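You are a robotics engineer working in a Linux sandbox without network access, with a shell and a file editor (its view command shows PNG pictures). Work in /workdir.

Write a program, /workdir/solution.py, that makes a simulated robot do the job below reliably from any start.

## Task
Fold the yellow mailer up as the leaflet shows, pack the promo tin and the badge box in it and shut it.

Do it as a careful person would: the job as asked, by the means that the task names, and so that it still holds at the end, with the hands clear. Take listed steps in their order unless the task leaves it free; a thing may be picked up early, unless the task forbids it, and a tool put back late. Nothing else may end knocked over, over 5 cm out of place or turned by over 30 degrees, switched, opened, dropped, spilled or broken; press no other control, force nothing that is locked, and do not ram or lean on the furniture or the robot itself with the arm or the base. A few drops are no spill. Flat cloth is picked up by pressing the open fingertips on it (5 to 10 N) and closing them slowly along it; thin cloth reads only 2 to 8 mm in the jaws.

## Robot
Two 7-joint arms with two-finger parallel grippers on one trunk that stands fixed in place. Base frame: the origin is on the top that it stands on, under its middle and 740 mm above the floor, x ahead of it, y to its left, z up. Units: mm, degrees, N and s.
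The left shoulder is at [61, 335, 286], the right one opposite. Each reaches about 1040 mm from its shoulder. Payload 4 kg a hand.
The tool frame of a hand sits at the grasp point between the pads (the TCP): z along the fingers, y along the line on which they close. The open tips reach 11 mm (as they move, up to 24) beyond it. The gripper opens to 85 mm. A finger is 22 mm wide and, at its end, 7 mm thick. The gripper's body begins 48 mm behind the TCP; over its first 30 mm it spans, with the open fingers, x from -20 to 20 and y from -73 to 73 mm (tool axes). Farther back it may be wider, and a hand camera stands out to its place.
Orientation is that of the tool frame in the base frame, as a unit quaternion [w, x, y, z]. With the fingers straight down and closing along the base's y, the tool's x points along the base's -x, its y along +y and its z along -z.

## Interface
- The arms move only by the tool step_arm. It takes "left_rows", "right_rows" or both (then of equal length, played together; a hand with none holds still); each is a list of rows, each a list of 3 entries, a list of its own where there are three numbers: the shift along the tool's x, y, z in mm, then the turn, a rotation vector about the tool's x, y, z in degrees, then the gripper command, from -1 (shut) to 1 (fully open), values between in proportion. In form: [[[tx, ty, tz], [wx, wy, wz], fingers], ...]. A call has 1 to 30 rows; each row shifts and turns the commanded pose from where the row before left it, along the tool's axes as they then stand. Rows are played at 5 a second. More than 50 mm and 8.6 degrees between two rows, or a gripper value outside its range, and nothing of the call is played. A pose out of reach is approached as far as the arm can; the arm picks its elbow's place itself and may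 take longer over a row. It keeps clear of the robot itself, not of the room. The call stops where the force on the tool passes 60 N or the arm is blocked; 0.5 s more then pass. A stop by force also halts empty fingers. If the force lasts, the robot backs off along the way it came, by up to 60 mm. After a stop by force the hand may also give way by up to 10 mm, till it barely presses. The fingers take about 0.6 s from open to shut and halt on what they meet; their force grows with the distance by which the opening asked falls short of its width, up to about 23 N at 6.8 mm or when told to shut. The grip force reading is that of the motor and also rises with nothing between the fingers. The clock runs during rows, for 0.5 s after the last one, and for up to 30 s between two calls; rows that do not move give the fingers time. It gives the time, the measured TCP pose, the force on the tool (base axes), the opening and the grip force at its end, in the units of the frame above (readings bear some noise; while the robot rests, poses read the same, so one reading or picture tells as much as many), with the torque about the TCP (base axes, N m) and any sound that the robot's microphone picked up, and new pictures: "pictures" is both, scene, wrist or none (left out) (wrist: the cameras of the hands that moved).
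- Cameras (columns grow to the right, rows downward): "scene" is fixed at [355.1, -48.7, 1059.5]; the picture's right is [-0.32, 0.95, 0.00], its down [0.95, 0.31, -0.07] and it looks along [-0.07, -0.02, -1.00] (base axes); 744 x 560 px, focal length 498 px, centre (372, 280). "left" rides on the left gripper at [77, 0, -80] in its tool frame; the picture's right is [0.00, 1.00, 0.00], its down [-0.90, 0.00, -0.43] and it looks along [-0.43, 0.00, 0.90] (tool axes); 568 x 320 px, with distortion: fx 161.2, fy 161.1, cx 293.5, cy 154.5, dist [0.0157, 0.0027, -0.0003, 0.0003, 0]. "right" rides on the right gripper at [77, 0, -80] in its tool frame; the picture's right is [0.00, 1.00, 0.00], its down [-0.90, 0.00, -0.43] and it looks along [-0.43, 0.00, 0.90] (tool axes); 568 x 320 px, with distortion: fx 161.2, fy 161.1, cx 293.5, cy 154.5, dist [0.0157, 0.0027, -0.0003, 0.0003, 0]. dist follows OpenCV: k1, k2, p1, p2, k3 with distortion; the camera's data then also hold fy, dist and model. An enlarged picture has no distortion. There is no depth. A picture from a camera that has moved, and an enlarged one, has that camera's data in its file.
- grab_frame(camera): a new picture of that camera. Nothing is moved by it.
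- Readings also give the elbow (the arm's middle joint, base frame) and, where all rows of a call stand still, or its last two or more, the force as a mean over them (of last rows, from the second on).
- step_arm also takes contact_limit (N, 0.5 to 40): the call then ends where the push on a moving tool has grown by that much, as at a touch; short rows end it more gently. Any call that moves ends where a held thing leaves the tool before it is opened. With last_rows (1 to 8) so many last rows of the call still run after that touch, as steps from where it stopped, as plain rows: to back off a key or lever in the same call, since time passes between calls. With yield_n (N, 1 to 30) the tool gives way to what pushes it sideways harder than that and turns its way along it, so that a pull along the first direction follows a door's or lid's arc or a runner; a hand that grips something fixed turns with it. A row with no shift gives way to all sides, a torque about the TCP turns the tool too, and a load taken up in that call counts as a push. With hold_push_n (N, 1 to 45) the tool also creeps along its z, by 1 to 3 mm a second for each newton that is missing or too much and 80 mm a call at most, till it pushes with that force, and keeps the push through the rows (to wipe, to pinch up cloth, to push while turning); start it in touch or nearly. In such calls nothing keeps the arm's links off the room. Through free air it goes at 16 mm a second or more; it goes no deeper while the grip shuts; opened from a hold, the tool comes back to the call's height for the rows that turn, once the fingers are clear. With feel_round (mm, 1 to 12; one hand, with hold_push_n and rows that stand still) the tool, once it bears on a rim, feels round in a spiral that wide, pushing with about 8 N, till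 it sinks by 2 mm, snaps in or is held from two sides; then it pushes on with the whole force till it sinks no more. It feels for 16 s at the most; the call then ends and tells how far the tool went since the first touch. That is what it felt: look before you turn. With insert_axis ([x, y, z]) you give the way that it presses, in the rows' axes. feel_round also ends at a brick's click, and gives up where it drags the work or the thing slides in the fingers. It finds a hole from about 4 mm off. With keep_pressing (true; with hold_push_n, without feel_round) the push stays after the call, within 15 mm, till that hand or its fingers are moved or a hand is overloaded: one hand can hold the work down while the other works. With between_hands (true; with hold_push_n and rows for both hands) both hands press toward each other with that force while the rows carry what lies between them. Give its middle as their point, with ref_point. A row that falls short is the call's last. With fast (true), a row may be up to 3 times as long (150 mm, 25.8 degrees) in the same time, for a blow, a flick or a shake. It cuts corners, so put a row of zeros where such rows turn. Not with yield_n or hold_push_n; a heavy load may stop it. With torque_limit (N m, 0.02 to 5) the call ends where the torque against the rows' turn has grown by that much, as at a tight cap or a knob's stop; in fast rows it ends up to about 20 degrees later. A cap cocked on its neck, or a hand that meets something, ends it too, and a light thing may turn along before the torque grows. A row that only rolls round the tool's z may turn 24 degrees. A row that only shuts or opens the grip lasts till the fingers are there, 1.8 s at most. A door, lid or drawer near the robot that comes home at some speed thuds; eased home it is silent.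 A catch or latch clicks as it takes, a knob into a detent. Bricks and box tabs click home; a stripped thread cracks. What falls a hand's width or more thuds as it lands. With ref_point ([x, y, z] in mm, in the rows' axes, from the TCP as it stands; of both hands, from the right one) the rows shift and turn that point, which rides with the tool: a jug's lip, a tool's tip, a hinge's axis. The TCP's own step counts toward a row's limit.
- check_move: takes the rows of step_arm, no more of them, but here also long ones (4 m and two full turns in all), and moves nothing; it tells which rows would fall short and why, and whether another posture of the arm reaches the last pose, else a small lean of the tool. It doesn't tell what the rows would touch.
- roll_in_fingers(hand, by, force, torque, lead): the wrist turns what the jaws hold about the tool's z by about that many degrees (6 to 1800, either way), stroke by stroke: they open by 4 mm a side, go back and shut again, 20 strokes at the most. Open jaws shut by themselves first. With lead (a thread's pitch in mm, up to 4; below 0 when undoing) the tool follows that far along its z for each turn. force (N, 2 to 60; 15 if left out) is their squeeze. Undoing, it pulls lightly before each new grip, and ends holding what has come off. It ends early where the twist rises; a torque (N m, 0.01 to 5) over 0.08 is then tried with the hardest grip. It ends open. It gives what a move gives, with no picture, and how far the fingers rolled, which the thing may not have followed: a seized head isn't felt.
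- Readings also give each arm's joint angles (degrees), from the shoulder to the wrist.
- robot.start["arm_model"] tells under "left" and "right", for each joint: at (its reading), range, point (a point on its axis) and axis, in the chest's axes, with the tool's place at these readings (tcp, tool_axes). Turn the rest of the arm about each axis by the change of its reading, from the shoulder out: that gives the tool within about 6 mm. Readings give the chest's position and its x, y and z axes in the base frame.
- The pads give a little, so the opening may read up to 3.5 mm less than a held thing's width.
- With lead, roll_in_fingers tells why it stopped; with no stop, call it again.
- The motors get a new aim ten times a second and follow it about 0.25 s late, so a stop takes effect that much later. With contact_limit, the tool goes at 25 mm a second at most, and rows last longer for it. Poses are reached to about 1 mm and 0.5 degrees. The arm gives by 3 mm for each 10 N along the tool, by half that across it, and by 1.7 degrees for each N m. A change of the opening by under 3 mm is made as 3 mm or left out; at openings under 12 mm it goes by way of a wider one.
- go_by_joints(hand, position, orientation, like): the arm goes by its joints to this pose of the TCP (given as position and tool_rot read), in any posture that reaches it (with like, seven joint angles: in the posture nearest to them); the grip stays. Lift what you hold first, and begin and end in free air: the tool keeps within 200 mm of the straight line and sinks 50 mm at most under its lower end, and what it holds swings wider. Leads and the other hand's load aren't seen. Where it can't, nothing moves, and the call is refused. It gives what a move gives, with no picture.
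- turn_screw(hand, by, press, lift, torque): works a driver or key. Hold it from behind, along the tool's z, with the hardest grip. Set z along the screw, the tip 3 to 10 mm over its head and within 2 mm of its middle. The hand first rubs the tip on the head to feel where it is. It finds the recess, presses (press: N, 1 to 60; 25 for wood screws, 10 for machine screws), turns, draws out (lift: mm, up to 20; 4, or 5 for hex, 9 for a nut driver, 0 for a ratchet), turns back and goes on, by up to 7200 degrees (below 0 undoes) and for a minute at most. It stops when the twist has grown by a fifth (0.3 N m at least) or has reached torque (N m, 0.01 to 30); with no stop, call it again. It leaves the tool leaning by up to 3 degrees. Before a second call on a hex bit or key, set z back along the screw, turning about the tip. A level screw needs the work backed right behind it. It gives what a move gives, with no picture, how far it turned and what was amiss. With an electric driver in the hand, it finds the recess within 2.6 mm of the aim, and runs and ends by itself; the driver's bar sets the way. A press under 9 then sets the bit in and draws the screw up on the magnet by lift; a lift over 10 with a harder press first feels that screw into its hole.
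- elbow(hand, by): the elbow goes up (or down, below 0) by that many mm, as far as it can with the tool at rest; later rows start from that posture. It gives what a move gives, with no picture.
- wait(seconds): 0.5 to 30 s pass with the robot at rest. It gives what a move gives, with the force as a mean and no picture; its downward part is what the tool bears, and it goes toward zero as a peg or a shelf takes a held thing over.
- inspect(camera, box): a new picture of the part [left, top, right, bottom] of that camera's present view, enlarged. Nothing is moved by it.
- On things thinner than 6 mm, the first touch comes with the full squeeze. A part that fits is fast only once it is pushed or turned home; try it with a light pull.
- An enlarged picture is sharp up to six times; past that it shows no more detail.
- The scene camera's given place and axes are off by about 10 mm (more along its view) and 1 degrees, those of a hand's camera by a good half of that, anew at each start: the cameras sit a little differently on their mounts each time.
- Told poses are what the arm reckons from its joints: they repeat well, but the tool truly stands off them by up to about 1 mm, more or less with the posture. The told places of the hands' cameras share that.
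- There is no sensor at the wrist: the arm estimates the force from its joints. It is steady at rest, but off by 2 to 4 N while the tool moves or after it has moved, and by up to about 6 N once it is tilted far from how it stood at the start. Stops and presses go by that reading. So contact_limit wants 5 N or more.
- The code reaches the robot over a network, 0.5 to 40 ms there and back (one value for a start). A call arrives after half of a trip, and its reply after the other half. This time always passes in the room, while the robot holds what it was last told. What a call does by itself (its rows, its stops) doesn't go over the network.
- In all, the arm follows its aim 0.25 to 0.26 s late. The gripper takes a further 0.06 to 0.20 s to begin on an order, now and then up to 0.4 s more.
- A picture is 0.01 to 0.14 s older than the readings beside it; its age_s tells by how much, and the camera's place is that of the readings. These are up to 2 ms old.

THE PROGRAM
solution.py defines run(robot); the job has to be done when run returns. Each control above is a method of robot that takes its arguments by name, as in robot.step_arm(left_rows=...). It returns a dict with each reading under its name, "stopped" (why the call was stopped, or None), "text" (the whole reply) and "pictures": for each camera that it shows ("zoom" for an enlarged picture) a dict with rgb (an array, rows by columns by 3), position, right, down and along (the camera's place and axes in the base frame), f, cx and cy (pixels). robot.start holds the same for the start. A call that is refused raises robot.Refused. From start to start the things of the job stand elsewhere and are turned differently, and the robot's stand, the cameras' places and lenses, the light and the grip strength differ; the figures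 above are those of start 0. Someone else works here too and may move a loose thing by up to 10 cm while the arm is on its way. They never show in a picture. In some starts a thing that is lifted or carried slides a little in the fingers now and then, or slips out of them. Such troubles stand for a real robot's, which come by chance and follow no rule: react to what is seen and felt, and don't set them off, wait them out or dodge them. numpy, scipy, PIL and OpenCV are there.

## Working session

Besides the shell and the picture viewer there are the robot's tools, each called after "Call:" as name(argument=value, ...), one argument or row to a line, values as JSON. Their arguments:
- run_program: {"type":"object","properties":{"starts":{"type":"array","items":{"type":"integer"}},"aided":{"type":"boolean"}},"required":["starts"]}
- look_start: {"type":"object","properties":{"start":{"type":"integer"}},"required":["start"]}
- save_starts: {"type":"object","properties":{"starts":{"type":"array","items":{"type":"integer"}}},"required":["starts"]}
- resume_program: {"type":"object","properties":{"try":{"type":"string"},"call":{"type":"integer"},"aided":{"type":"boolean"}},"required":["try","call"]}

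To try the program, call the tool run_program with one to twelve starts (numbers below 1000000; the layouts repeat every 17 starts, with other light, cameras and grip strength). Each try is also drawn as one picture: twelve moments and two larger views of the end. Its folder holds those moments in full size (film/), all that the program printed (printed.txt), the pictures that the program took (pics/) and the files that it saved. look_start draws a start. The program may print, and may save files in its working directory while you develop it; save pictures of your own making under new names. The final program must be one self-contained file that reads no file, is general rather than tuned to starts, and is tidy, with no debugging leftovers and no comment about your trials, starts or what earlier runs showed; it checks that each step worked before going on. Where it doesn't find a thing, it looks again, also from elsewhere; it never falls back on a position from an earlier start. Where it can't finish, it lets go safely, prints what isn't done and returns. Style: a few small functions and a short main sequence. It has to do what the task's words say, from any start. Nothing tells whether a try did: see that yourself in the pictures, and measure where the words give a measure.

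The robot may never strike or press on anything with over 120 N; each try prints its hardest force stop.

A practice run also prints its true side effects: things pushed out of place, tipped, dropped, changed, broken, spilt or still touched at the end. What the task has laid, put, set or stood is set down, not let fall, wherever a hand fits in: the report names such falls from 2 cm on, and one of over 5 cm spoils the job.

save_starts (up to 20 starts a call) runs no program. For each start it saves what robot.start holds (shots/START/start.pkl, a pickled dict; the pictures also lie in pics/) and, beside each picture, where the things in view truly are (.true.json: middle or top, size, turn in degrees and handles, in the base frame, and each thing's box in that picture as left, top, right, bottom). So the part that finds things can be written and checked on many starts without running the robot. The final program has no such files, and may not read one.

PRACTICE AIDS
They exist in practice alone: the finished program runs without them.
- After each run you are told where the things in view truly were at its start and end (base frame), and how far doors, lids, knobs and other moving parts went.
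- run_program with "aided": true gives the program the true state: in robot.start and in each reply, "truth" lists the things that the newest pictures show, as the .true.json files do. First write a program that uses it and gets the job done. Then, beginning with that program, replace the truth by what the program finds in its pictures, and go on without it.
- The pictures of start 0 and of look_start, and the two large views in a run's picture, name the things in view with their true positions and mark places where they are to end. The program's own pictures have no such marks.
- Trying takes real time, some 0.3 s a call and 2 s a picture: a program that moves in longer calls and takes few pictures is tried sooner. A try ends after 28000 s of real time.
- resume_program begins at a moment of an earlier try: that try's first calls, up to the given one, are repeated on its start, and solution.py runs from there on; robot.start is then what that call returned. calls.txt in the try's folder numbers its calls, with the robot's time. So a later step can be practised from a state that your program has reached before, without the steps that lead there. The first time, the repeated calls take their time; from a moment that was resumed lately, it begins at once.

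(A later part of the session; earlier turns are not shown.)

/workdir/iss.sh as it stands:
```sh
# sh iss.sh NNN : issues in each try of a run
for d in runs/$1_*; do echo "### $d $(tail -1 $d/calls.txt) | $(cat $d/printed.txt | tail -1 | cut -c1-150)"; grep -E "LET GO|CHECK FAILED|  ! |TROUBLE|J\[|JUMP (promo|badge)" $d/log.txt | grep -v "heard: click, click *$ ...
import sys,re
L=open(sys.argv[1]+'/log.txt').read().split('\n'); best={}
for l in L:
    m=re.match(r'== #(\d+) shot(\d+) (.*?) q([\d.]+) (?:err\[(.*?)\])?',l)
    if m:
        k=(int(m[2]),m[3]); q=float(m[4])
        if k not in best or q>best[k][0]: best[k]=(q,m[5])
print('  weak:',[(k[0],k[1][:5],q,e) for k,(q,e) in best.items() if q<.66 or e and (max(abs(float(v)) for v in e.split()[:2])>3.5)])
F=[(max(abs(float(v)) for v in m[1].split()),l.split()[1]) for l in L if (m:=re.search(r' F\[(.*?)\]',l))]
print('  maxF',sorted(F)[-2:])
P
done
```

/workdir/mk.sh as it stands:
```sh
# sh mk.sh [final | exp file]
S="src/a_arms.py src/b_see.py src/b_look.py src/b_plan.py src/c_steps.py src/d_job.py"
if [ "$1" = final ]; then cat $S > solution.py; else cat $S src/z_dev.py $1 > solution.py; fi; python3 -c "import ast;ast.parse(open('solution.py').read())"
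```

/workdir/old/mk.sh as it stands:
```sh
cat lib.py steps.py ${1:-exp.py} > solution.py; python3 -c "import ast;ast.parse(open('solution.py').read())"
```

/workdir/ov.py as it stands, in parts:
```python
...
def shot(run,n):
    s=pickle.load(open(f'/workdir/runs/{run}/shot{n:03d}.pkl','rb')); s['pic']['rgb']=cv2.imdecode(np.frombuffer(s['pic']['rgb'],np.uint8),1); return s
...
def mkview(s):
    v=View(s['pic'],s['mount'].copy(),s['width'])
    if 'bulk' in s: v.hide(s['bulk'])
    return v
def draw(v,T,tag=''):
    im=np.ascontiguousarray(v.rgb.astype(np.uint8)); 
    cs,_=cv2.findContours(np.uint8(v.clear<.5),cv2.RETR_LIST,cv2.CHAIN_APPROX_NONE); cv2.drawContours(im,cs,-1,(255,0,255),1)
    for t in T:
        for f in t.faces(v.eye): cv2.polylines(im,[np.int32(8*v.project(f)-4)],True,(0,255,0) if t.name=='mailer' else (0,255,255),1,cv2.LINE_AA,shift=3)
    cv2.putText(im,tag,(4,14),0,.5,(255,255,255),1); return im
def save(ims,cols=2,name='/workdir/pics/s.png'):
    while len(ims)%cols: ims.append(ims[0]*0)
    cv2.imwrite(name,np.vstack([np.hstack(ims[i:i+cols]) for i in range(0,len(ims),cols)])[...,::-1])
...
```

Call:
run_program(
  starts=[23,28,32,4],
  aided=true,
)

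```text
start 23: the program ran to its end; ended at 742 s after 319 calls; force stops 0; side effects: none; picture: runs/054_start23/film.png
truly, at the start (base frame, mm): yellow mailer middle [228.0, -3.0, 2.0], turned 60.0 degrees; promo tin middle [242.0, 349.0, 10.0], turned 56.0 degrees; yellow mailer inside top [224.0, -1.0, 3.0], turned 60.0 degrees; badge box middle [252.0, -270.0, 10.0], turned -103.0 degrees; yellow mailer front wall middle [306.0, -48.0, 2.0], turned to 0.0 degrees (shut 90.0, open 0.0); yellow mailer left front ear middle [248.0, -148.0, 2.0], turned to -0.0 degrees (shut 90.0, open 0.0); yellow mailer right front ear middle [363.0, 54.0, 2.0], turned to -0.0 degrees (shut 90.0, open 0.0); yellow mailer right inner wall middle [324.0, 166.0, 2.0], turned to 0.0 degrees (shut 90.0, open 0.0); yellow mailer right wall top middle [307.0, 136.0, 2.0], turned to 0.0 degrees (shut 90.0, open 0.0); yellow mailer right outer wall middle [290.0, 106.0, 2.0], turned to -0.0 degrees (shut 90.0, open 0.0); yellow mailer left outer wall middle [166.0, -111.0, 2.0], turned to -0.0 degrees (shut 90.0, open 0.0); yellow mailer right back ear middle [208.0, 142.0, 2.0], turned to 0.0 degrees (shut 90.0, open 0.0); yellow mailer left wall top middle [149.0, -142.0, 2.0], turned to 0.0 degrees (shut 90.0, open 0.0); yellow mailer left inner wall middle [132.0, -171.0, 2.0], turned to 0.0 degrees (shut 90.0, open 0.0); yellow mailer back wall middle [149.0, 42.0, 2.0], turned to -0.0 degrees (shut 90.0, open 0.0); green patch lead middle [243.0, 440.0, 3.0]
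truly, at the end (base frame, mm): yellow mailer middle [290.0, 37.0, 2.0], turned -89.0 degrees; promo tin middle [291.0, 78.0, 13.0], turned -88.0 degrees; yellow mailer inside top [294.0, 37.0, 3.0], turned -89.0 degrees; badge box middle [292.0, -10.0, 13.0], turned 91.0 degrees; yellow mailer left wall top middle [287.0, 127.0, 64.0], turned to 93.1 degrees (shut 90.0, open 0.0); yellow mailer right wall top middle [292.0, -53.0, 64.0], turned to 92.9 degrees (shut 90.0, open 0.0); yellow mailer left outer wall middle [287.0, 130.0, 33.0], turned to 89.6 degrees (shut 90.0, open 0.0); yellow mailer right outer wall middle [292.0, -57.0, 33.0], turned to 89.6 degrees (shut 90.0, open 0.0); yellow mailer left lid wing middle [288.0, 118.0, 39.0], turned to 91.6 degrees (shut 90.0, open 0.0); yellow mailer right lid wing middle [293.0, -45.0, 39.0], turned to 91.4 degrees (shut 90.0, open 0.0); yellow mailer right back ear middle [324.0, -52.0, 31.0], turned to 89.5 degrees (shut 90.0, open 0.0); yellow mailer left inner wall middle [288.0, 123.0, 33.0], turned to 86.2 degrees (shut 90.0, open 0.0); yellow mailer right inner wall middle [292.0, -50.0, 33.0], turned to 86.5 degrees (shut 90.0, open 0.0); yellow mailer lid middle [290.0, 37.0, 62.0], turned to 91.1 degrees (shut 90.0, open 0.0); yellow mailer back wall middle [348.0, 38.0, 33.0], turned to 91.1 degrees (shut 90.0, open 0.0); green patch lead middle [243.0, 440.0, 3.0]
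truly, parts that move: yellow mailer front wall turns from 90 (shut) to 0 (open) degrees: 0 at the start, 0 to 110.3 on the way, 89.3 at the end; yellow mailer left front ear turns from 90 (shut) to 0 (open) degrees: -0 at the start, -1.4 to 172 on the way, 89.5 at the end; yellow mailer right front ear turns from 90 (shut) to 0 (open) degrees: -0 at the start, -0 to 171.9 on the way, 89.5 at the end; yellow mailer right inner wall turns from 90 (shut) to 0 (open) degrees: 0 at the start, 0 to 101.3 on the way, 86.5 at the end; yellow mailer right wall top turns from 90 (shut) to 0 (open) degrees: 0 at the start, -0.4 to 94.2 on the way, 92.9 at the end; yellow mailer right outer wall turns from 90 (shut) to 0 (open) degrees: -0 at the start, -0.1 to 104.7 on the way, 89.6 at the end; yellow mailer left outer wall turns from 90 (shut) to 0 (open) degrees: -0 at the start, -0 to 109.5 on the way, 89.6 at the end; yellow mailer right back ear turns from 90 (shut) to 0 (open) degrees: 0 at the start, 0 to 162.7 on the way, 89.5 at the end
The mailer is folded, packed and shut.

start 28: the program ran to its end; ended at 792 s after 349 calls; force stops 0; side effects: none; picture: runs/054_start28/film.png
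truly, at the start (base frame, mm): yellow mailer middle [212.0, -87.0, 2.0], turned 120.0 degrees; promo tin middle [250.0, 265.0, 10.0], turned 152.0 degrees; yellow mailer inside top [209.0, -89.0, 3.0], turned 120.0 degrees; badge box middle [204.0, -335.0, 10.0], turned -37.0 degrees; yellow mailer left front ear middle [348.0, -143.0, 2.0], turned to -0.0 degrees (shut 90.0, open 0.0); yellow mailer left inner wall middle [309.0, -255.0, 2.0], turned to 0.0 degrees (shut 90.0, open 0.0); yellow mailer front wall middle [291.0, -42.0, 2.0], turned to 0.0 degrees (shut 90.0, open 0.0); yellow mailer left wall top middle [292.0, -226.0, 2.0], turned to 0.0 degrees (shut 90.0, open 0.0)
truly, at the end (base frame, mm): yellow mailer middle [285.0, -52.0, 2.0], turned -87.0 degrees; promo tin middle [284.0, -6.0, 13.0], turned -87.0 degrees; yellow mailer inside top [289.0, -52.0, 3.0], turned -87.0 degrees; badge box middle [285.0, -95.0, 13.0], turned 91.0 degrees; yellow mailer right wall top middle [290.0, -142.0, 64.0], turned to 92.6 degrees (shut 90.0, open 0.0); yellow mailer left wall top middle [281.0, 38.0, 64.0], turned to 92.6 degrees (shut 90.0, open 0.0); yellow mailer right outer wall middle [290.0, -146.0, 33.0], turned to 89.6 degrees (shut 90.0, open 0.0); yellow mailer left outer wall middle [281.0, 41.0, 33.0], turned to 89.6 degrees (shut 90.0, open 0.0); yellow mailer right back ear middle [322.0, -141.0, 31.0], turned to 89.5 degrees (shut 90.0, open 0.0); yellow mailer right lid wing middle [290.0, -133.0, 39.0], turned to 91.9 degrees (shut 90.0, open 0.0); yellow mailer left lid wing middle [282.0, 29.0, 39.0], turned to 91.5 degrees (shut 90.0, open 0.0); yellow mailer right inner wall middle [290.0, -139.0, 33.0], turned to 86.7 degrees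 (shut 90.0, open 0.0); yellow mailer left inner wall middle [281.0, 34.0, 33.0], turned to 86.8 degrees (shut 90.0, open 0.0); yellow mailer lid middle [286.0, -52.0, 62.0], turned to 91.2 degrees (shut 90.0, open 0.0); yellow mailer back wall middle [344.0, -49.0, 33.0], turned to 91.0 degrees (shut 90.0, open 0.0); yellow mailer tuck flap middle [229.0, -55.0, 32.0], turned to 88.4 degrees (shut 90.0, open 0.0)
truly, parts that move: yellow mailer left front ear turns from 90 (shut) to 0 (open) degrees: -0 at the start, -0 to 171.9 on the way, 89.5 at the end; yellow mailer left inner wall turns from 90 (shut) to 0 (open) degrees: 0 at the start, 0 to 108.8 on the way, 86.8 at the end; yellow mailer front wall turns from 90 (shut) to 0 (open) degrees: 0 at the start, 0 to 114.3 on the way, 89.3 at the end; yellow mailer left wall top turns from 90 (shut) to 0 (open) degrees: 0 at the start, -0.6 to 94.1 on the way, 92.6 at the end; yellow mailer right front ear turns from 90 (shut) to 0 (open) degrees: -0 at the start, -1.6 to 172 on the way, 89.5 at the end; yellow mailer right inner wall turns from 90 (shut) to 0 (open) degrees: 0 at the start, 0 to 103.6 on the way, 86.7 at the end; yellow mailer right wall top turns from 90 (shut) to 0 (open) degrees: 0 at the start, 0 to 94.3 on the way, 92.6 at the end; yellow mailer left outer wall turns from 90 (shut) to 0 (open) degrees: -0 at the start, -0.1 to 106.4 on the way, 89.6 at the end
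The mailer is folded, packed and shut.

start 32: the program ran to its end; ended at 943 s after 432 calls; force stops 0; side effects: none; picture: runs/054_start32/film.png
truly, at the start (base frame, mm): yellow mailer middle [190.0, -41.0, 2.0], turned 70.0 degrees; promo tin middle [229.0, 286.0, 10.0], turned 167.0 degrees; yellow mailer inside top [186.0, -40.0, 3.0], turned 70.0 degrees; badge box middle [256.0, -267.0, 10.0], turned 95.0 degrees; yellow mailer right front ear middle [314.0, 37.0, 2.0], turned to -0.0 degrees (shut 90.0, open 0.0); yellow mailer right inner wall middle [258.0, 141.0, 2.0], turned to 0.0 degrees (shut 90.0, open 0.0); yellow mailer right wall top middle [246.0, 109.0, 2.0], turned to 0.0 degrees (shut 90.0, open 0.0); yellow mailer left front ear middle [233.0, -181.0, 2.0], turned to -0.0 degrees (shut 90.0, open 0.0); yellow mailer right outer wall middle [234.0, 76.0, 2.0], turned to -0.0 degrees (shut 90.0, open 0.0); yellow mailer front wall middle [275.0, -73.0, 2.0], turned to 0.0 degrees (shut 90.0, open 0.0); green patch lead middle [243.0, 440.0, 3.0]; yellow mailer right back ear middle [147.0, 99.0, 2.0], turned to 0.0 degrees (shut 90.0, open 0.0)
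truly, at the end (base frame, mm): yellow mailer middle [290.0, 32.0, 2.0], turned -89.0 degrees; promo tin middle [287.0, 77.0, 13.0], turned 91.0 degrees; yellow mailer inside top [294.0, 32.0, 3.0], turned -89.0 degrees; badge box middle [293.0, -11.0, 13.0], turned -90.0 degrees; yellow mailer right wall top middle [291.0, -58.0, 64.0], turned to 93.0 degrees (shut 90.0, open 0.0); yellow mailer left wall top middle [288.0, 123.0, 64.0], turned to 92.3 degrees (shut 90.0, open 0.0); yellow mailer right outer wall middle [291.0, -61.0, 33.0], turned to 89.6 degrees (shut 90.0, open 0.0); yellow mailer left outer wall middle [288.0, 126.0, 33.0], turned to 89.6 degrees (shut 90.0, open 0.0); yellow mailer right lid wing middle [291.0, -49.0, 39.0], turned to 91.2 degrees (shut 90.0, open 0.0); yellow mailer right back ear middle [323.0, -57.0, 31.0], turned to 89.5 degrees (shut 90.0, open 0.0); yellow mailer left lid wing middle [289.0, 114.0, 39.0], turned to 91.2 degrees (shut 90.0, open 0.0); yellow mailer right inner wall middle [291.0, -54.0, 33.0], turned to 86.3 degrees (shut 90.0, open 0.0); yellow mailer left inner wall middle [288.0, 119.0, 33.0], turned to 87.1 degrees (shut 90.0, open 0.0); yellow mailer lid middle [290.0, 32.0, 62.0], turned to 91.3 degrees (shut 90.0, open 0.0); yellow mailer back wall middle [348.0, 33.0, 33.0], turned to 91.0 degrees (shut 90.0, open 0.0); green patch lead middle [243.0, 440.0, 3.0]
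truly, parts that move: yellow mailer right front ear turns from 90 (shut) to 0 (open) degrees: -0 at the start, -0 to 171 on the way, 89.5 at the end; yellow mailer right inner wall turns from 90 (shut) to 0 (open) degrees: 0 at the start, 0 to 100.4 on the way, 86.3 at the end; yellow mailer right wall top turns from 90 (shut) to 0 (open) degrees: 0 at the start, -0.3 to 94.2 on the way, 93 at the end; yellow mailer left front ear turns from 90 (shut) to 0 (open) degrees: -0 at the start, -3.3 to 171.4 on the way, 89.5 at the end; yellow mailer right outer wall turns from 90 (shut) to 0 (open) degrees: -0 at the start, -0.1 to 105.2 on the way, 89.6 at the end; yellow mailer front wall turns from 90 (shut) to 0 (open) degrees: 0 at the start, 0 to 114.1 on the way, 89.4 at the end; yellow mailer right back ear turns from 90 (shut) to 0 (open) degrees: 0 at the start, 0 to 162.2 on the way, 89.5 at the end; yellow mailer left outer wall turns from 90 (shut) to 0 (open) degrees: -0 at the start, -0 to 104.9 on the way, 89.6 at the end
The mailer is folded, packed and shut.

start 4: the program ran to its end; ended at 819 s after 375 calls; force stops 0; side effects: none; picture: runs/054_start4/film.png
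truly, at the start (base frame, mm): yellow mailer middle [285.0, -117.0, 2.0], turned 117.0 degrees; promo tin middle [145.0, 207.0, 10.0], turned -63.0 degrees; yellow mailer inside top [281.0, -119.0, 3.0], turned 117.0 degrees; badge box middle [228.0, -387.0, 10.0], turned -40.0 degrees; yellow mailer front wall middle [365.0, -76.0, 2.0], turned to 0.0 degrees (shut 90.0, open 0.0); yellow mailer left inner wall middle [373.0, -290.0, 2.0], turned to 0.0 degrees (shut 90.0, open 0.0); yellow mailer left front ear middle [417.0, -180.0, 2.0], turned to -0.0 degrees (shut 90.0, open 0.0); yellow mailer left wall top middle [358.0, -260.0, 2.0], turned to 0.0 degrees (shut 90.0, open 0.0); yellow mailer right front ear middle [311.0, 27.0, 2.0], turned to -0.0 degrees (shut 90.0, open 0.0); yellow mailer left outer wall middle [342.0, -229.0, 2.0], turned to -0.0 degrees (shut 90.0, open 0.0); yellow mailer left back ear middle [258.0, -261.0, 2.0], turned to 0.0 degrees (shut 90.0, open 0.0); yellow mailer right outer wall middle [228.0, -6.0, 2.0], turned to -0.0 degrees (shut 90.0, open 0.0); yellow mailer left lid wing middle [172.0, -293.0, 2.0], turned to 0.0 degrees (shut 90.0, open 0.0); yellow mailer right wall top middle [212.0, 25.0, 2.0], turned to 0.0 degrees (shut 90.0, open 0.0)
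truly, at the end (base frame, mm): yellow mailer middle [331.0, -23.0, 2.0], turned -87.0 degrees; promo tin middle [331.0, 20.0, 13.0], turned -87.0 degrees; yellow mailer inside top [335.0, -22.0, 3.0], turned -87.0 degrees; badge box middle [334.0, -65.0, 13.0], turned 92.0 degrees; yellow mailer left wall top middle [328.0, 67.0, 64.0], turned to 92.5 degrees (shut 90.0, open 0.0); yellow mailer right wall top middle [335.0, -113.0, 64.0], turned to 92.5 degrees (shut 90.0, open 0.0); yellow mailer left outer wall middle [327.0, 71.0, 33.0], turned to 89.6 degrees (shut 90.0, open 0.0); yellow mailer right outer wall middle [336.0, -116.0, 33.0], turned to 89.6 degrees (shut 90.0, open 0.0); yellow mailer left lid wing middle [329.0, 59.0, 39.0], turned to 91.4 degrees (shut 90.0, open 0.0); yellow mailer right lid wing middle [336.0, -104.0, 39.0], turned to 91.3 degrees (shut 90.0, open 0.0); yellow mailer right back ear middle [368.0, -111.0, 31.0], turned to 89.5 degrees (shut 90.0, open 0.0); yellow mailer left inner wall middle [328.0, 64.0, 33.0], turned to 86.8 degrees (shut 90.0, open 0.0); yellow mailer right inner wall middle [335.0, -109.0, 33.0], turned to 86.9 degrees (shut 90.0, open 0.0); yellow mailer lid middle [332.0, -23.0, 62.0], turned to 91.1 degrees (shut 90.0, open 0.0); yellow mailer back wall middle [390.0, -20.0, 33.0], turned to 91.1 degrees (shut 90.0, open 0.0); green patch lead middle [293.0, 390.0, 3.0]
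truly, parts that move: yellow mailer front wall turns from 90 (shut) to 0 (open) degrees: 0 at the start, 0 to 115.8 on the way, 89.3 at the end; yellow mailer left inner wall turns from 90 (shut) to 0 (open) degrees: 0 at the start, 0 to 110.1 on the way, 86.8 at the end; yellow mailer left front ear turns from 90 (shut) to 0 (open) degrees: -0 at the start, -0 to 172 on the way, 89.5 at the end; yellow mailer left wall top turns from 90 (shut) to 0 (open) degrees: 0 at the start, 0 to 94.1 on the way, 92.5 at the end; yellow mailer right front ear turns from 90 (shut) to 0 (open) degrees: -0 at the start, -0 to 172 on the way, 89.5 at the end; yellow mailer left outer wall turns from 90 (shut) to 0 (open) degrees: -0 at the start, -0 to 105.9 on the way, 89.6 at the end; yellow mailer left back ear turns from 90 (shut) to 0 (open) degrees: 0 at the start, 0 to 162.8 on the way, 89.5 at the end; yellow mailer right outer wall turns from 90 (shut) to 0 (open) degrees: -0 at the start, -0.1 to 104.9 on the way, 89.6 at the end
The mailer is folded, packed and shut.
```

```bash
cd /workdir; sh iss.sh 054; sh mk.sh final; cp solution.py old/solution_054.py; sh mk.sh
```

```text
### runs/054_start23 319 742.3 s grab_frame | The mailer is folded, packed and shut.
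#63 fold_back_wall+2 R[-254.4 112.0 -16.3] F[2.1 -1.3 1.5] (30)  M[-1,-1,2|-0|0] J[-42, 105, -77, 91, 40, 39, 168]
   ! stopped in row 6 (left hand): the held thing left the tool; the commanded pose is now the measured one 
   ! stopped in row 16 (right hand): the held thing left the tool; the commanded pose is now the measured one 
   ! stopped in row 10 (left hand): the held thing left the tool; the commanded pose is now the measured one 
#266 fold_tuck+5 R[-58.5 48.7 220.6] F[1.5 -3.9 1.0] w3.3 (37)  M[-1,-2,2|0|0] J[-46, 83, -64, 132, -67, 24, 170]
  weak: [(25, 'maile', 0.81, '-5.6 -0.8 -0.8'), (29, 'promo', 0.63, '-1.6 -11.2 -3.6'), (37, 'badge', 0.96, '-0.3 5.1 9.5')]
  maxF [(40.9, 'roll_side+10'), (42.7, 'roll_side+10')]
### runs/054_start28 349 792.5 s grab_frame | The mailer is folded, packed and shut.
#64 fold_back_wall+2 R[-254.5 108.0 -16.7] F[-1.8 0.1 -1.5] (31)  M[-1,2,2|0|0] J[-51, 120, -99, 86, 61, 66, 160]
#65 fold_back_wall+7 R[-254.1 50.5 -29.0] F[-3.2 2.3 -2.8] (31)  M[-1,2,2|0|0] J[-46, 119, -94, 88, 62, 57, 158]
   ! stopped in row 7 (left hand): the held thing left the tool; the commanded pose is now the measured one 
#212 pick+6 L[17.3 321.9 105.7] F[-1.0 1.2 0.0] w80.8   M[-3,0,2|1|0] J[4, 20, 26, 136, -34, 54, 165]
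#214 pick+8 L[15.3 319.4 41.0] F[-0.4 -0.2 0.4] w80.8   M[-3,0,2|1|0] J[-6, 32, 12, 139, -42, 40, 174]
#216 pick+13 L[15.4 319.8 5.8] F[0.6 -0.1 1.5] w46.0   M[-3,0,2|1|0] J[-17, 39, -2, 139, -42, 29, 176]
#217 pick+17 L[16.5 318.8 35.7] F[0.3 0.8 -0.2] w46.0   M[-3,0,2|1|0] J[-18, 33, -3, 139, -35, 34, 166]
#324 hold+7 L[4.7 88.3 80.8] F[0.3 -0.7 -0.3]    J[-63, 113, -52, 140, -20, -2, 154]
#329 hold+8 L[4.9 89.1 77.3] F[-1.5 -0.0 23.2]  bear True  J[-64, 114, -50, 138, -19, 2, 155]
#346 park+3 R[-19.9 217.9 200.3] F[0.5 -0.0 -0.8] (22)  M[2,1,2|-1|0] J[4, 8, -10, 116, 1, 64, 169]
  weak: [(5, 'promo', 0.62, '-1.0 1.3 0.9'), (9, 'maile', 0.93, '-0.9 4.3 -0.0'), (32, 'promo', 0.69, '1.9 -6.9 -4.4')]
  maxF [(35.8, 'seat_tabs+4'), (40.7, 'hold+8')]
### runs/054_start32 431 943.5 s grab_frame | The mailer is folded, packed and shut.
   JUMP promo tin [229.0, 286.0, 10.0] 167.0 -> [233.0, 304.0, 10.0] 177.0
#62 fold_back_wall+2 R[-255.6 110.4 -16.2] F[-4.4 -2.8 -1.5] (32)   J[-44, 105, -77, 91, 39, 39, 169]
#63 fold_back_wall+7 R[-255.5 51.8 -28.7] F[-3.7 -1.2 -1.3] (32)   J[-37, 106, -75, 91, 41, 32, 166]
   ! stopped in row 16 (right hand): the held thing left the tool; the commanded pose is now the measured one 
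#216 pick+6 L[58.0 254.7 106.6] F[0.4 -0.3 2.9] w80.4   M[-4,-0,2|0|0] J[55, 24, -8, 138, 32, 54, -168]
#218 pick+6 L[55.5 273.8 106.2] F[0.2 0.5 2.1] w80.4   M[-4,-0,2|0|0] J[50, 24, -5, 137, 29, 54, -166]
#220 pick+8 L[56.0 274.1 42.5] F[0.4 1.0 3.0] w80.4   M[-4,-0,2|0|0] J[60, 36, 8, 140, 31, 37, -169]
#222 pick+13 L[54.9 273.6 7.1] F[0.7 -1.6 2.3] w46.1   M[-4,-0,2|0|0] J[65, 44, 15, 140, 28, 28, -166]
   !  left hand out of reach, approached as far as the arm can: row 19 (row 19: the arm would meet the robot's body; short by 1.0 mm and 4.0 degrees)
   !  left hand out of reach, approached as far as the arm can: row 1
   !  left hand out of reach, approached as far as the arm can: row 23 (row 23: the arm would meet the robot's body; short by 1.0 mm and 3.0 degrees)
   !  left hand out of reach, approached as far as the arm can: row 1
#228 carry+4 L[44.9 255.7 38.3] F[-0.2 -0.2 1.5] w46.1  TROUBLE M[-4,-0,2|0|0] J[94, 69, -15, 143, 60, 57, -175]
LET GO Trouble('the left hand was row 1 steps farther than a row can; nothing moved')
  weak: [(25, 'maile', 0.86, '-4.0 -0.3 -0.4'), (32, 'promo', 0.0, '-6.0 -320.0 -61.0'), (36, 'promo', 0.55, '0.7 -5.9 -4.6'), (40, 'promo', 0.55, '1.2 -5.7 -4.3'), (44, 'promo', 0.6, '1.1 -5.4 -4.3'), (50, 'promo', 0.0, '-9.3 -325.1 -70.0'), (52, 'promo', 0.9, '-4.1 -4.5 -0.4'), (57, 'promo', 0.67, '1.0 -4.3 -3.4'), (61, 'promo', 0.96, '3.9 -0.6 0.3'), (65, 'badge', 0.8, '-3.2 7.5 10.3')]
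  maxF [(36.1, 'hold+8'), (43.3, 'hold+8')]
### runs/054_start4 375 819.3 s grab_frame | The mailer is folded, packed and shut.
#62 fold_back_wall+2 R[-254.0 111.6 -16.2] F[0.1 1.4 -0.7] (27)   J[-44, 117, -100, 80, 60, 63, 161]
#63 fold_back_wall+7 R[-252.6 52.7 -30.3] F[1.1 2.6 0.6] (27)   J[-39, 118, -98, 81, 63, 57, 158]
   ! stopped in row 16 (right hand): the held thing left the tool; the commanded pose is now the measured one 
#217 pick+6 L[177.2 237.8 106.9] F[-0.3 -1.2 4.2] w80.4    J[2, 26, -4, 137, -24, 54, 167]
   ! stopped in row 1 (left hand): the held thing left the tool; the commanded pose is now the measured one 
#243 set_aside+6 L[45.3 254.8 32.0] F[0.2 0.1 0.2] w5.3  TROUBLE M[-1,-2,2|0|0] 
LET GO Trouble('the left hand was stopped in row 1 (left hand): the held thing left the tool; the commanded pose is now the measured one')
CHECK FAILED
  weak: [(32, 'promo', 0.33, '1.3 1.8 -0.5'), (36, 'promo', 0.0, '0.5 -329.2 -62.0'), (40, 'promo', 0.86, '0.1 -4.5 -1.9')]
  maxF [(37.3, 'roll_side+10'), (40.0, 'hold+8')]
```

View /workdir/runs/054_start32/film.png

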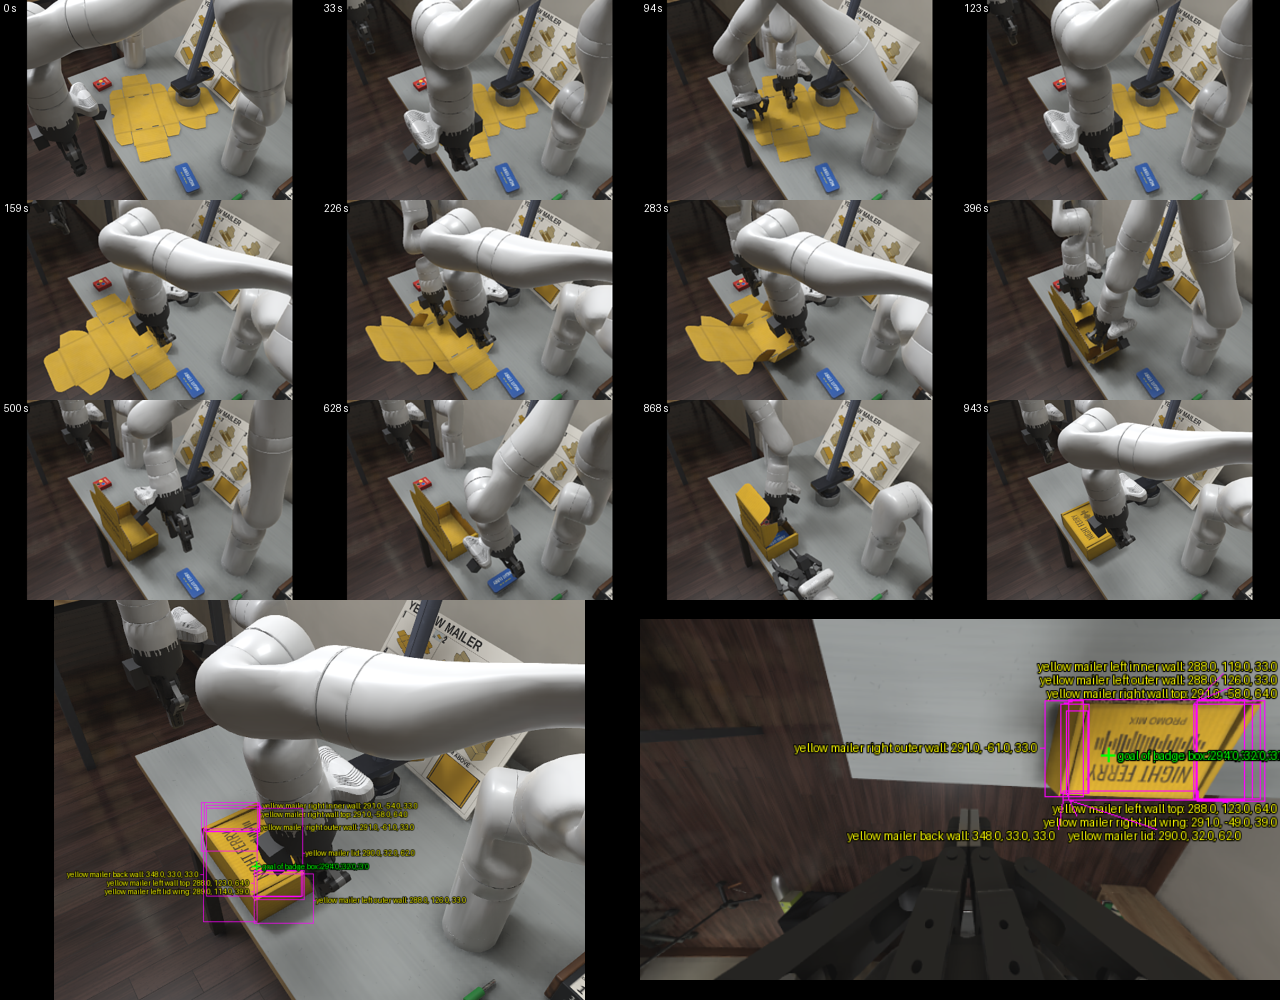

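```bash
cd /workdir && awk '/CHECKPOINT.*pack/{p=1} /CHECKPOINT.*fold/{p=0} p' runs/054_start32/log.txt | grep -v "park+\|== .* mailer" | cut -c1-165 | head -90; grep -n -B3 -A3 "JUMP promo" runs/054_start32/log.txt | cut -c1-150 | head -12
```

```text
CHECKPOINT 214 pack
#216 pick+6 L[58.0 254.7 106.6] F[0.4 -0.3 2.9] w80.4   M[-4,-0,2|0|0] J[55, 24, -8, 138, 32, 54, -168]
== #217 shot26 promo tin q1.00 err[-0.4 -0.7 -0.5]
#218 pick+6 L[55.5 273.8 106.2] F[0.2 0.5 2.1] w80.4   M[-4,-0,2|0|0] J[50, 24, -5, 137, 29, 54, -166]
== #219 shot27 promo tin q1.00 err[-0.3 -0.3 -0.7]
#220 pick+8 L[56.0 274.1 42.5] F[0.4 1.0 3.0] w80.4   M[-4,-0,2|0|0] J[60, 36, 8, 140, 31, 37, -169]
== #221 shot28 promo tin q1.00 err[-0.4 -0.2 -0.4]
#222 pick+13 L[54.9 273.6 7.1] F[0.7 -1.6 2.3] w46.1   M[-4,-0,2|0|0] J[65, 44, 15, 140, 28, 28, -166]
#223 pick+17 L[55.4 273.9 37.9] F[0.2 0.5 -0.7] w46.1   M[-4,-0,2|0|0] 
   !  left hand out of reach, approached as far as the arm can: row 19 (row 19: the arm would meet the robot's body; short by 1.0 mm and 4.0 degrees)
   !  left hand out of reach, approached as far as the arm can: row 1
   !  left hand out of reach, approached as far as the arm can: row 23 (row 23: the arm would meet the robot's body; short by 1.0 mm and 3.0 degrees)
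   !  left hand out of reach, approached as far as the arm can: row 1
#228 carry+4 L[44.9 255.7 38.3] F[-0.2 -0.2 1.5] w46.1  TROUBLE M[-4,-0,2|0|0] J[94, 69, -15, 143, 60, 57, -175]
LET GO Trouble('the left hand was row 1 steps farther than a row can; nothing moved')
#230 set_aside+6 L[45.1 254.7 23.6] F[-2.0 -1.4 -0.1] w46.1   M[-4,-0,2|0|0] 
#236 set_aside+7 L[44.9 255.3 7.3] F[-0.7 -0.7 3.3] w46.1  bear True M[-4,-0,2|0|0] 
#237 set_aside+8 L[45.0 255.5 115.9] F[-2.2 -2.6 -0.9] w79.9   M[-4,-0,2|0|0] 
#241 is_packed+3 L[20.4 29.3 130.5] F[0.6 -0.5 0.0]   M[-2,0,2|0|0] 
== #245 shot32 promo tin q0.00 err[-6.0 -320.0 -61.0]
== #245 shot32 promo tin q0.00 err[-6.0 -320.0 -61.0]
== #245 shot32 promo tin q0.00 err[-6.0 -320.0 -61.0]
CHECK FAILED
#247 pick+6 L[45.6 255.5 104.1] F[0.4 -1.2 -0.2] w80.4   M[-2,0,2|0|0] 
== #248 shot33 promo tin q1.00 err[-1.4 -1.0 -0.2]
#249 pick+8 L[47.0 254.5 38.9] F[0.8 -1.9 1.6] w80.4   M[-2,0,2|0|0] 
== #250 shot34 promo tin q0.98 err[-1.9 -1.0 -0.5]
#251 pick+13 L[47.2 254.4 4.3] F[-0.1 -1.0 -0.1] w46.1   M[-2,0,2|0|0] 
#252 pick+17 L[46.8 254.4 34.7] F[-1.1 -0.3 -2.6] w46.1   M[-2,0,2|0|0] 
#254 carry+4 L[44.4 254.9 35.1] F[0.3 -0.9 -1.4] w46.1   M[-2,0,2|0|0] 
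== #256 shot36 promo tin q0.55 err[0.7 -5.9 -4.6] height28 pitch-22
#257 set_aside+6 L[44.6 255.1 22.7] F[0.9 1.0 7.6] w46.1    
#264 set_aside+7 L[44.8 255.5 6.1] F[0.4 -1.1 12.7] w46.1  bear True  
#265 set_aside+8 L[45.0 255.4 112.7] F[1.6 -1.4 -0.1] w80.8    
#267 pick+6 L[45.2 255.3 103.7] F[-0.4 -0.4 0.9] w80.8    
== #268 shot37 promo tin q1.00 err[-2.0 -0.4 -0.1]
#269 pick+8 L[45.1 248.8 38.4] F[-0.2 -0.5 3.6] w80.8    
== #270 shot38 promo tin q0.97 err[-1.9 -0.7 -0.3]
#271 pick+13 L[44.8 248.6 3.8] F[1.4 -1.3 1.4] w46.1    
#272 pick+17 L[44.5 249.1 33.9] F[-0.5 -1.4 -1.3] w46.1    
#274 carry+4 L[44.6 254.9 34.4] F[1.0 -0.6 0.1] w46.1    
== #276 shot40 promo tin q0.55 err[1.2 -5.7 -4.3] height27 pitch-22
#277 set_aside+6 L[45.1 255.8 22.2] F[2.6 -0.9 9.2] w46.1    
#282 set_aside+7 L[44.6 256.1 5.3] F[1.8 -0.5 11.9] w46.1  bear False  
#283 set_aside+8 L[45.1 256.0 112.9] F[-0.7 -3.2 -1.2] w80.8    
#285 pick+6 L[45.1 256.2 103.4] F[-0.5 -1.5 -0.1] w80.8    
== #286 shot41 promo tin q1.00 err[-1.1 -1.4 0.2]
#287 pick+8 L[44.5 253.4 38.5] F[0.9 -3.0 0.8] w80.8    
== #288 shot42 promo tin q1.00 err[-1.6 -0.9 -0.0]
#289 pick+13 L[44.3 253.7 3.9] F[-1.0 -2.3 -0.5] w46.1    
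#290 pick+17 L[44.2 254.2 34.1] F[1.4 -0.6 -2.3] w46.1    
#292 carry+4 L[44.1 255.9 34.7] F[-1.0 -1.6 -0.2] w46.1    
== #294 shot44 promo tin q0.60 err[1.1 -5.4 -4.3] height28 pitch-22
#295 set_aside+6 L[44.7 256.4 22.0] F[1.5 -1.3 9.3] w46.1    
#300 set_aside+7 L[44.3 256.2 5.5] F[0.6 0.7 11.1] w46.1  bear False  
#301 set_aside+8 L[45.1 255.5 112.5] F[-0.1 -0.6 -1.1] w80.8    
#303 pick+6 L[45.1 256.0 103.5] F[-1.0 -1.1 0.8] w80.8    
== #304 shot45 promo tin q0.95 err[-0.1 -0.7 -0.4]
#305 pick+8 L[42.7 253.8 38.5] F[1.5 -1.3 0.2] w80.8    
== #306 shot46 promo tin q0.94 err[-1.3 -0.7 -0.7]
#307 pick+13 L[43.3 254.2 3.6] F[0.3 -2.9 1.9] w46.1    
#308 pick+17 L[43.0 254.0 33.7] F[0.6 -0.4 -1.1] w46.1    
   ! stopped in row 6 (left hand): the held thing left the tool; the commanded pose is now the measured one 
#310 carry+4 L[44.2 256.1 34.2] F[1.3 0.1 0.7] w13.6  TROUBLE  
LET GO Trouble('the left hand was stopped in row 6 (left hand): the held thing left the tool; the commanded pose is now the measured one')
#311 set_aside+8 L[45.5 256.1 144.3] F[-0.8 -1.6 -0.9] w79.9    
#315 is_packed+3 L[20.7 29.4 129.7] F[0.6 0.0 0.5]   M[-2,-0,2|0|0] 
== #319 shot50 promo tin q0.00 err[-9.3 -325.1 -70.0]
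== #319 shot50 promo tin q0.00 err[-9.3 -325.1 -70.0]
== #319 shot50 promo tin q0.00 err[-9.3 -325.1 -70.0]
CHECK FAILED
#321 pick+6 L[44.1 252.5 103.9] F[1.2 -0.1 0.9] w79.9   M[-2,-0,2|0|0] 
== #322 shot51 promo tin q1.00 err[-1.3 -0.3 -0.4]
   JUMP promo tin [244.0, 293.0, 10.0] -80.0 -> [271.0, 332.0, 10.0] -81.0
#323 pick+8 L[43.8 259.7 38.9] F[0.7 -2.5 0.8] w79.9   M[-2,-0,2|0|0] 
== #324 shot52 promo tin q0.09 err[-29.0 -42.3 -0.8]
== #324 shot52 promo tin q0.09 err[-29.0 -42.3 -0.8]
== #324 shot52 promo tin q0.90 err[-4.1 -4.5 -0.4]
   JUMP promo tin [272.0, 333.0, 10.0] -81.0 -> [286.0, 353.0, 10.0] -80.0
#325 pick+6 L[18.2 295.5 103.2] F[-0.6 -1.9 1.2] w79.9   M[-2,-0,2|0|0] 
== #326 shot53 promo tin q0.20 err[-18.2 -18.7 -0.6]
== #326 shot53 promo tin q0.20 err[-18.2 -18.7 -0.6]
== #326 shot53 promo tin q0.97 err[-0.5 -0.4 -0.7]
#327 pick+6 L[0.1 319.0 103.3] F[-0.5 -1.1 1.0] w79.9   M[-2,-0,2|0|0] 
== #328 shot54 promo tin q0.98 err[-0.6 -0.4 -0.6]
#329 pick+8 L[0.7 318.8 37.9] F[-0.8 -2.1 0.3] w79.9   M[-2,-0,2|0|0] 
== #330 shot55 promo tin q0.94 err[-1.7 -0.7 -0.8]
#331 pick+13 L[1.6 319.1 3.5] F[-0.1 -0.7 1.0] w46.1   M[-2,-0,2|0|0] 
#332 pick+17 L[1.6 319.4 33.5] F[1.0 -0.6 0.3] w46.1   M[-2,-0,2|0|0] 
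#334 carry+4 L[45.2 254.9 33.6] F[-0.3 -2.4 0.8] w46.1   M[-2,-0,2|0|0] 
34-#47 drag+10 L[61.4 -35.2 39.1] F[0.8 -0.4 0.3] w2.8   fw=89 M[2,-1,2|0|1] 
35-   JUMP yellow mailer [190.0, -41.0, 2.0] 70.0 -> [279.0, -80.0, 2.0] -36.0
36-   JUMP yellow mailer [279.0, -80.0, 2.0] -36.0 -> [279.0, 28.0, 2.0] -90.0
37:   JUMP promo tin [229.0, 286.0, 10.0] 167.0 -> [233.0, 304.0, 10.0] 177.0
38-#49 drag+14 L[57.0 -34.2 38.4] F[1.4 2.6 1.3] w2.8   M[-2,2,2|0|0] 
39-#50 drag+15 L[79.0 -34.0 38.0] F[-0.2 0.0 0.7] w26.7   fw=57 M[-12,0,2|0|0] 
40-#51 drag+16 L[79.9 -34.8 167.1] F[1.1 -0.3 0.1] w40.0   M[-12,0,2|0|0] 
--
253-CHECK FAILED
254-#321 pick+6 L[44.1 252.5 103.9] F[1.2 -0.1 0.9] w79.9   M[-2,-0,2|0|0] 
255-== #322 shot51 promo tin q1.00 err[-1.3 -0.3 -0.4]
256:   JUMP promo tin [244.0, 293.0, 10.0] -80.0 -> [271.0, 332.0, 10.0] -81.0
```

```bash
cd /workdir && awk '/CHECKPOINT.*pack/{p=1} /CHECKPOINT.*fold/{p=0} p' runs/054_start4/log.txt | grep -v "park+\|== .* mailer" | cut -c1-165 | head -50
```

```text
CHECKPOINT 216 pack
#217 pick+6 L[177.2 237.8 106.9] F[-0.3 -1.2 4.2] w80.4    J[2, 26, -4, 137, -24, 54, 167]
== #218 shot26 promo tin q1.00 err[-0.3 -1.3 -0.0]
#219 pick+8 L[175.6 237.0 42.3] F[-0.2 -0.9 4.2] w80.4    
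== #220 shot27 promo tin q1.00 err[-0.7 -1.5 -0.1]
#221 pick+13 L[175.9 237.5 7.4] F[0.0 -0.9 5.6] w46.1    
#222 pick+17 L[175.7 237.5 36.8] F[-0.6 -0.2 1.7] w46.1    
#223 carry+4 L[46.1 254.6 36.8] F[0.3 -0.3 1.5] w46.1    
#225 set_aside+6 L[45.8 255.0 22.5] F[1.0 -1.1 4.2] w46.1   M[-1,-2,2|-0|0] 
#230 set_aside+7 L[46.1 254.7 7.4] F[1.9 -0.2 9.2] w46.1  bear True M[-1,-2,2|-0|0] 
#231 set_aside+8 L[45.9 255.2 114.9] F[1.3 -1.0 2.2] w80.1   M[-1,-2,2|-0|0] 
#233 pick+6 L[45.9 255.3 102.1] F[0.8 1.1 2.4] w80.1   M[-1,-2,2|-0|0] 
== #234 shot29 promo tin q1.00 err[-0.4 1.8 0.6]
#235 pick+8 L[45.2 256.8 36.7] F[1.1 -1.5 2.3] w80.1   M[-1,-2,2|-0|0] 
== #236 shot30 promo tin q0.84 err[-1.2 2.2 0.2]
#237 pick+13 L[46.4 257.1 2.4] F[0.2 0.5 1.2] w46.1   M[-1,-2,2|-0|0] 
#238 pick+17 L[45.6 256.9 32.1] F[1.3 -0.0 -2.9] w46.1   M[-1,-2,2|-0|0] 
#240 carry+4 L[44.8 255.0 32.1] F[0.3 0.1 0.4] w45.2   M[-1,-2,2|-0|0] 
== #242 shot32 promo tin q0.33 err[1.3 1.8 -0.5] height28 pitch-9
   ! stopped in row 1 (left hand): the held thing left the tool; the commanded pose is now the measured one 
#243 set_aside+6 L[45.3 254.8 32.0] F[0.2 0.1 0.2] w5.3  TROUBLE M[-1,-2,2|0|0] 
LET GO Trouble('the left hand was stopped in row 1 (left hand): the held thing left the tool; the commanded pose is now the measured one')
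#244 let_go+11 L[45.4 254.8 32.0] F[0.3 0.1 0.3] w29.9   M[-1,-2,2|0|0] 
#245 let_go+12 L[50.2 242.3 120.8] F[-0.6 0.8 -1.2] w29.9   M[-1,-2,2|0|0] 
#249 is_packed+3 L[20.5 29.8 129.2] F[0.9 0.4 -0.2]    
== #253 shot36 promo tin q0.00 err[0.5 -329.2 -62.0]
== #253 shot36 promo tin q0.00 err[0.5 -329.2 -62.0]
== #253 shot36 promo tin q0.00 err[0.5 -329.2 -62.0]
CHECK FAILED
#255 pick+6 L[44.4 253.5 102.5] F[0.8 0.0 1.1] w80.4    
== #256 shot37 promo tin q0.97 err[-0.1 0.8 0.1]
#257 pick+8 L[46.4 262.6 38.1] F[0.4 -0.5 2.2] w80.4    
== #258 shot38 promo tin q0.83 err[-1.5 1.3 -0.2]
#259 pick+13 L[47.8 263.3 3.3] F[0.4 -0.9 4.3] w46.1    
#260 pick+17 L[48.0 263.2 33.1] F[0.8 0.0 -0.9] w46.1    
#262 carry+4 L[45.8 254.9 33.1] F[0.0 1.1 0.5] w46.1    
== #264 shot40 promo tin q0.86 err[0.1 -4.5 -1.9] height28 pitch-9
#265 put_in+11 L[-3.3 21.9 85.0] F[1.6 -0.5 -2.2] w46.1   M[-1,-2,2|0|0] 
#266 put_in+12 L[-2.9 44.5 14.0] F[-0.5 -1.1 -1.0] w46.1   M[-1,-2,2|0|0] 
#267 put_in+13 L[-2.9 44.5 13.9] F[-0.5 -1.1 -0.7] w57.6   M[-1,-2,2|0|0] 
#268 put_in+15 L[30.2 29.8 133.2] F[-1.1 0.6 -1.9] w57.6   M[-1,-2,2|0|0] 
#271 is_packed+3 L[20.3 29.0 129.7] F[-0.6 0.4 0.8]    
== #275 shot44 promo tin q0.98 err[0.1 -1.3 0.3]
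CHECKPOINT 275 pack
#276 pick+6 R[120.2 359.0 105.7] F[1.2 0.6 -0.6] w80.8    
== #277 shot45 badge box q0.93 err[1.4 0.3 0.4]
#278 pick+8 R[121.0 357.7 40.4] F[1.7 0.5 -0.8] w80.8    
== #279 shot46 badge box q0.94 err[1.7 0.7 0.4]
#280 pick+13 R[120.1 358.0 6.0] F[1.6 -0.2 -0.6] w49.1    
#281 pick+17 R[120.4 358.1 35.6] F[0.6 0.8 -1.7] w49.1    
```

```bash
cd /workdir && python3 - <<'EOF'
from ov import *
ims=[]
for run,n in (('054_start4',32),('054_start4',40),('054_start32',36),('054_start32',65)):
    s=shot(run,n); ims.append(draw(mkview(s),[],f"{run} {n} {s['tag']} w{s['width']}"))
    print(run,n,{k:(v['centre'],v['yaw'],v.get('tilt')) for k,v in s['truth'].items() if k in('promo tin','badge box')})
save(ims)
EOF
sed -n 236,244p runs/054_start4/calls.txt;  sed -n 306,311p runs/054_start32/calls.txt
```

```text
054_start4 32 {'promo tin': ([271.0, 237.0, 10.0], 102.0, 0), 'badge box': ([228.0, -387.0, 10.0], -40.0, 0)}
054_start4 40 {'promo tin': ([272.0, 229.0, 39.0], -87.0, 12), 'badge box': ([228.0, -387.0, 10.0], -40.0, 0)}
054_start32 36 {'promo tin': ([242.0, 286.0, 40.0], 91.0, 25), 'badge box': ([256.0, -267.0, 10.0], 95.0, 0)}
054_start32 65 {'promo tin': ([289.0, 77.0, 13.0], 91.0, 0), 'badge box': ([252.0, -222.0, 40.0], -89.0, 15)}
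236 516.4 s grab_frame
237 520.3 s step_arm
238 521.5 s step_arm
239 528.0 s step_arm
240 529.7 s step_arm
241 529.7 s grab_frame
242 529.8 s grab_frame
243 530.2 s step_arm
244 532.0 s step_arm
306 661.0 s grab_frame
307 664.7 s step_arm
308 665.8 s step_arm
309 672.4 s step_arm
310 674.2 s step_arm
311 676.3 s step_arm
```

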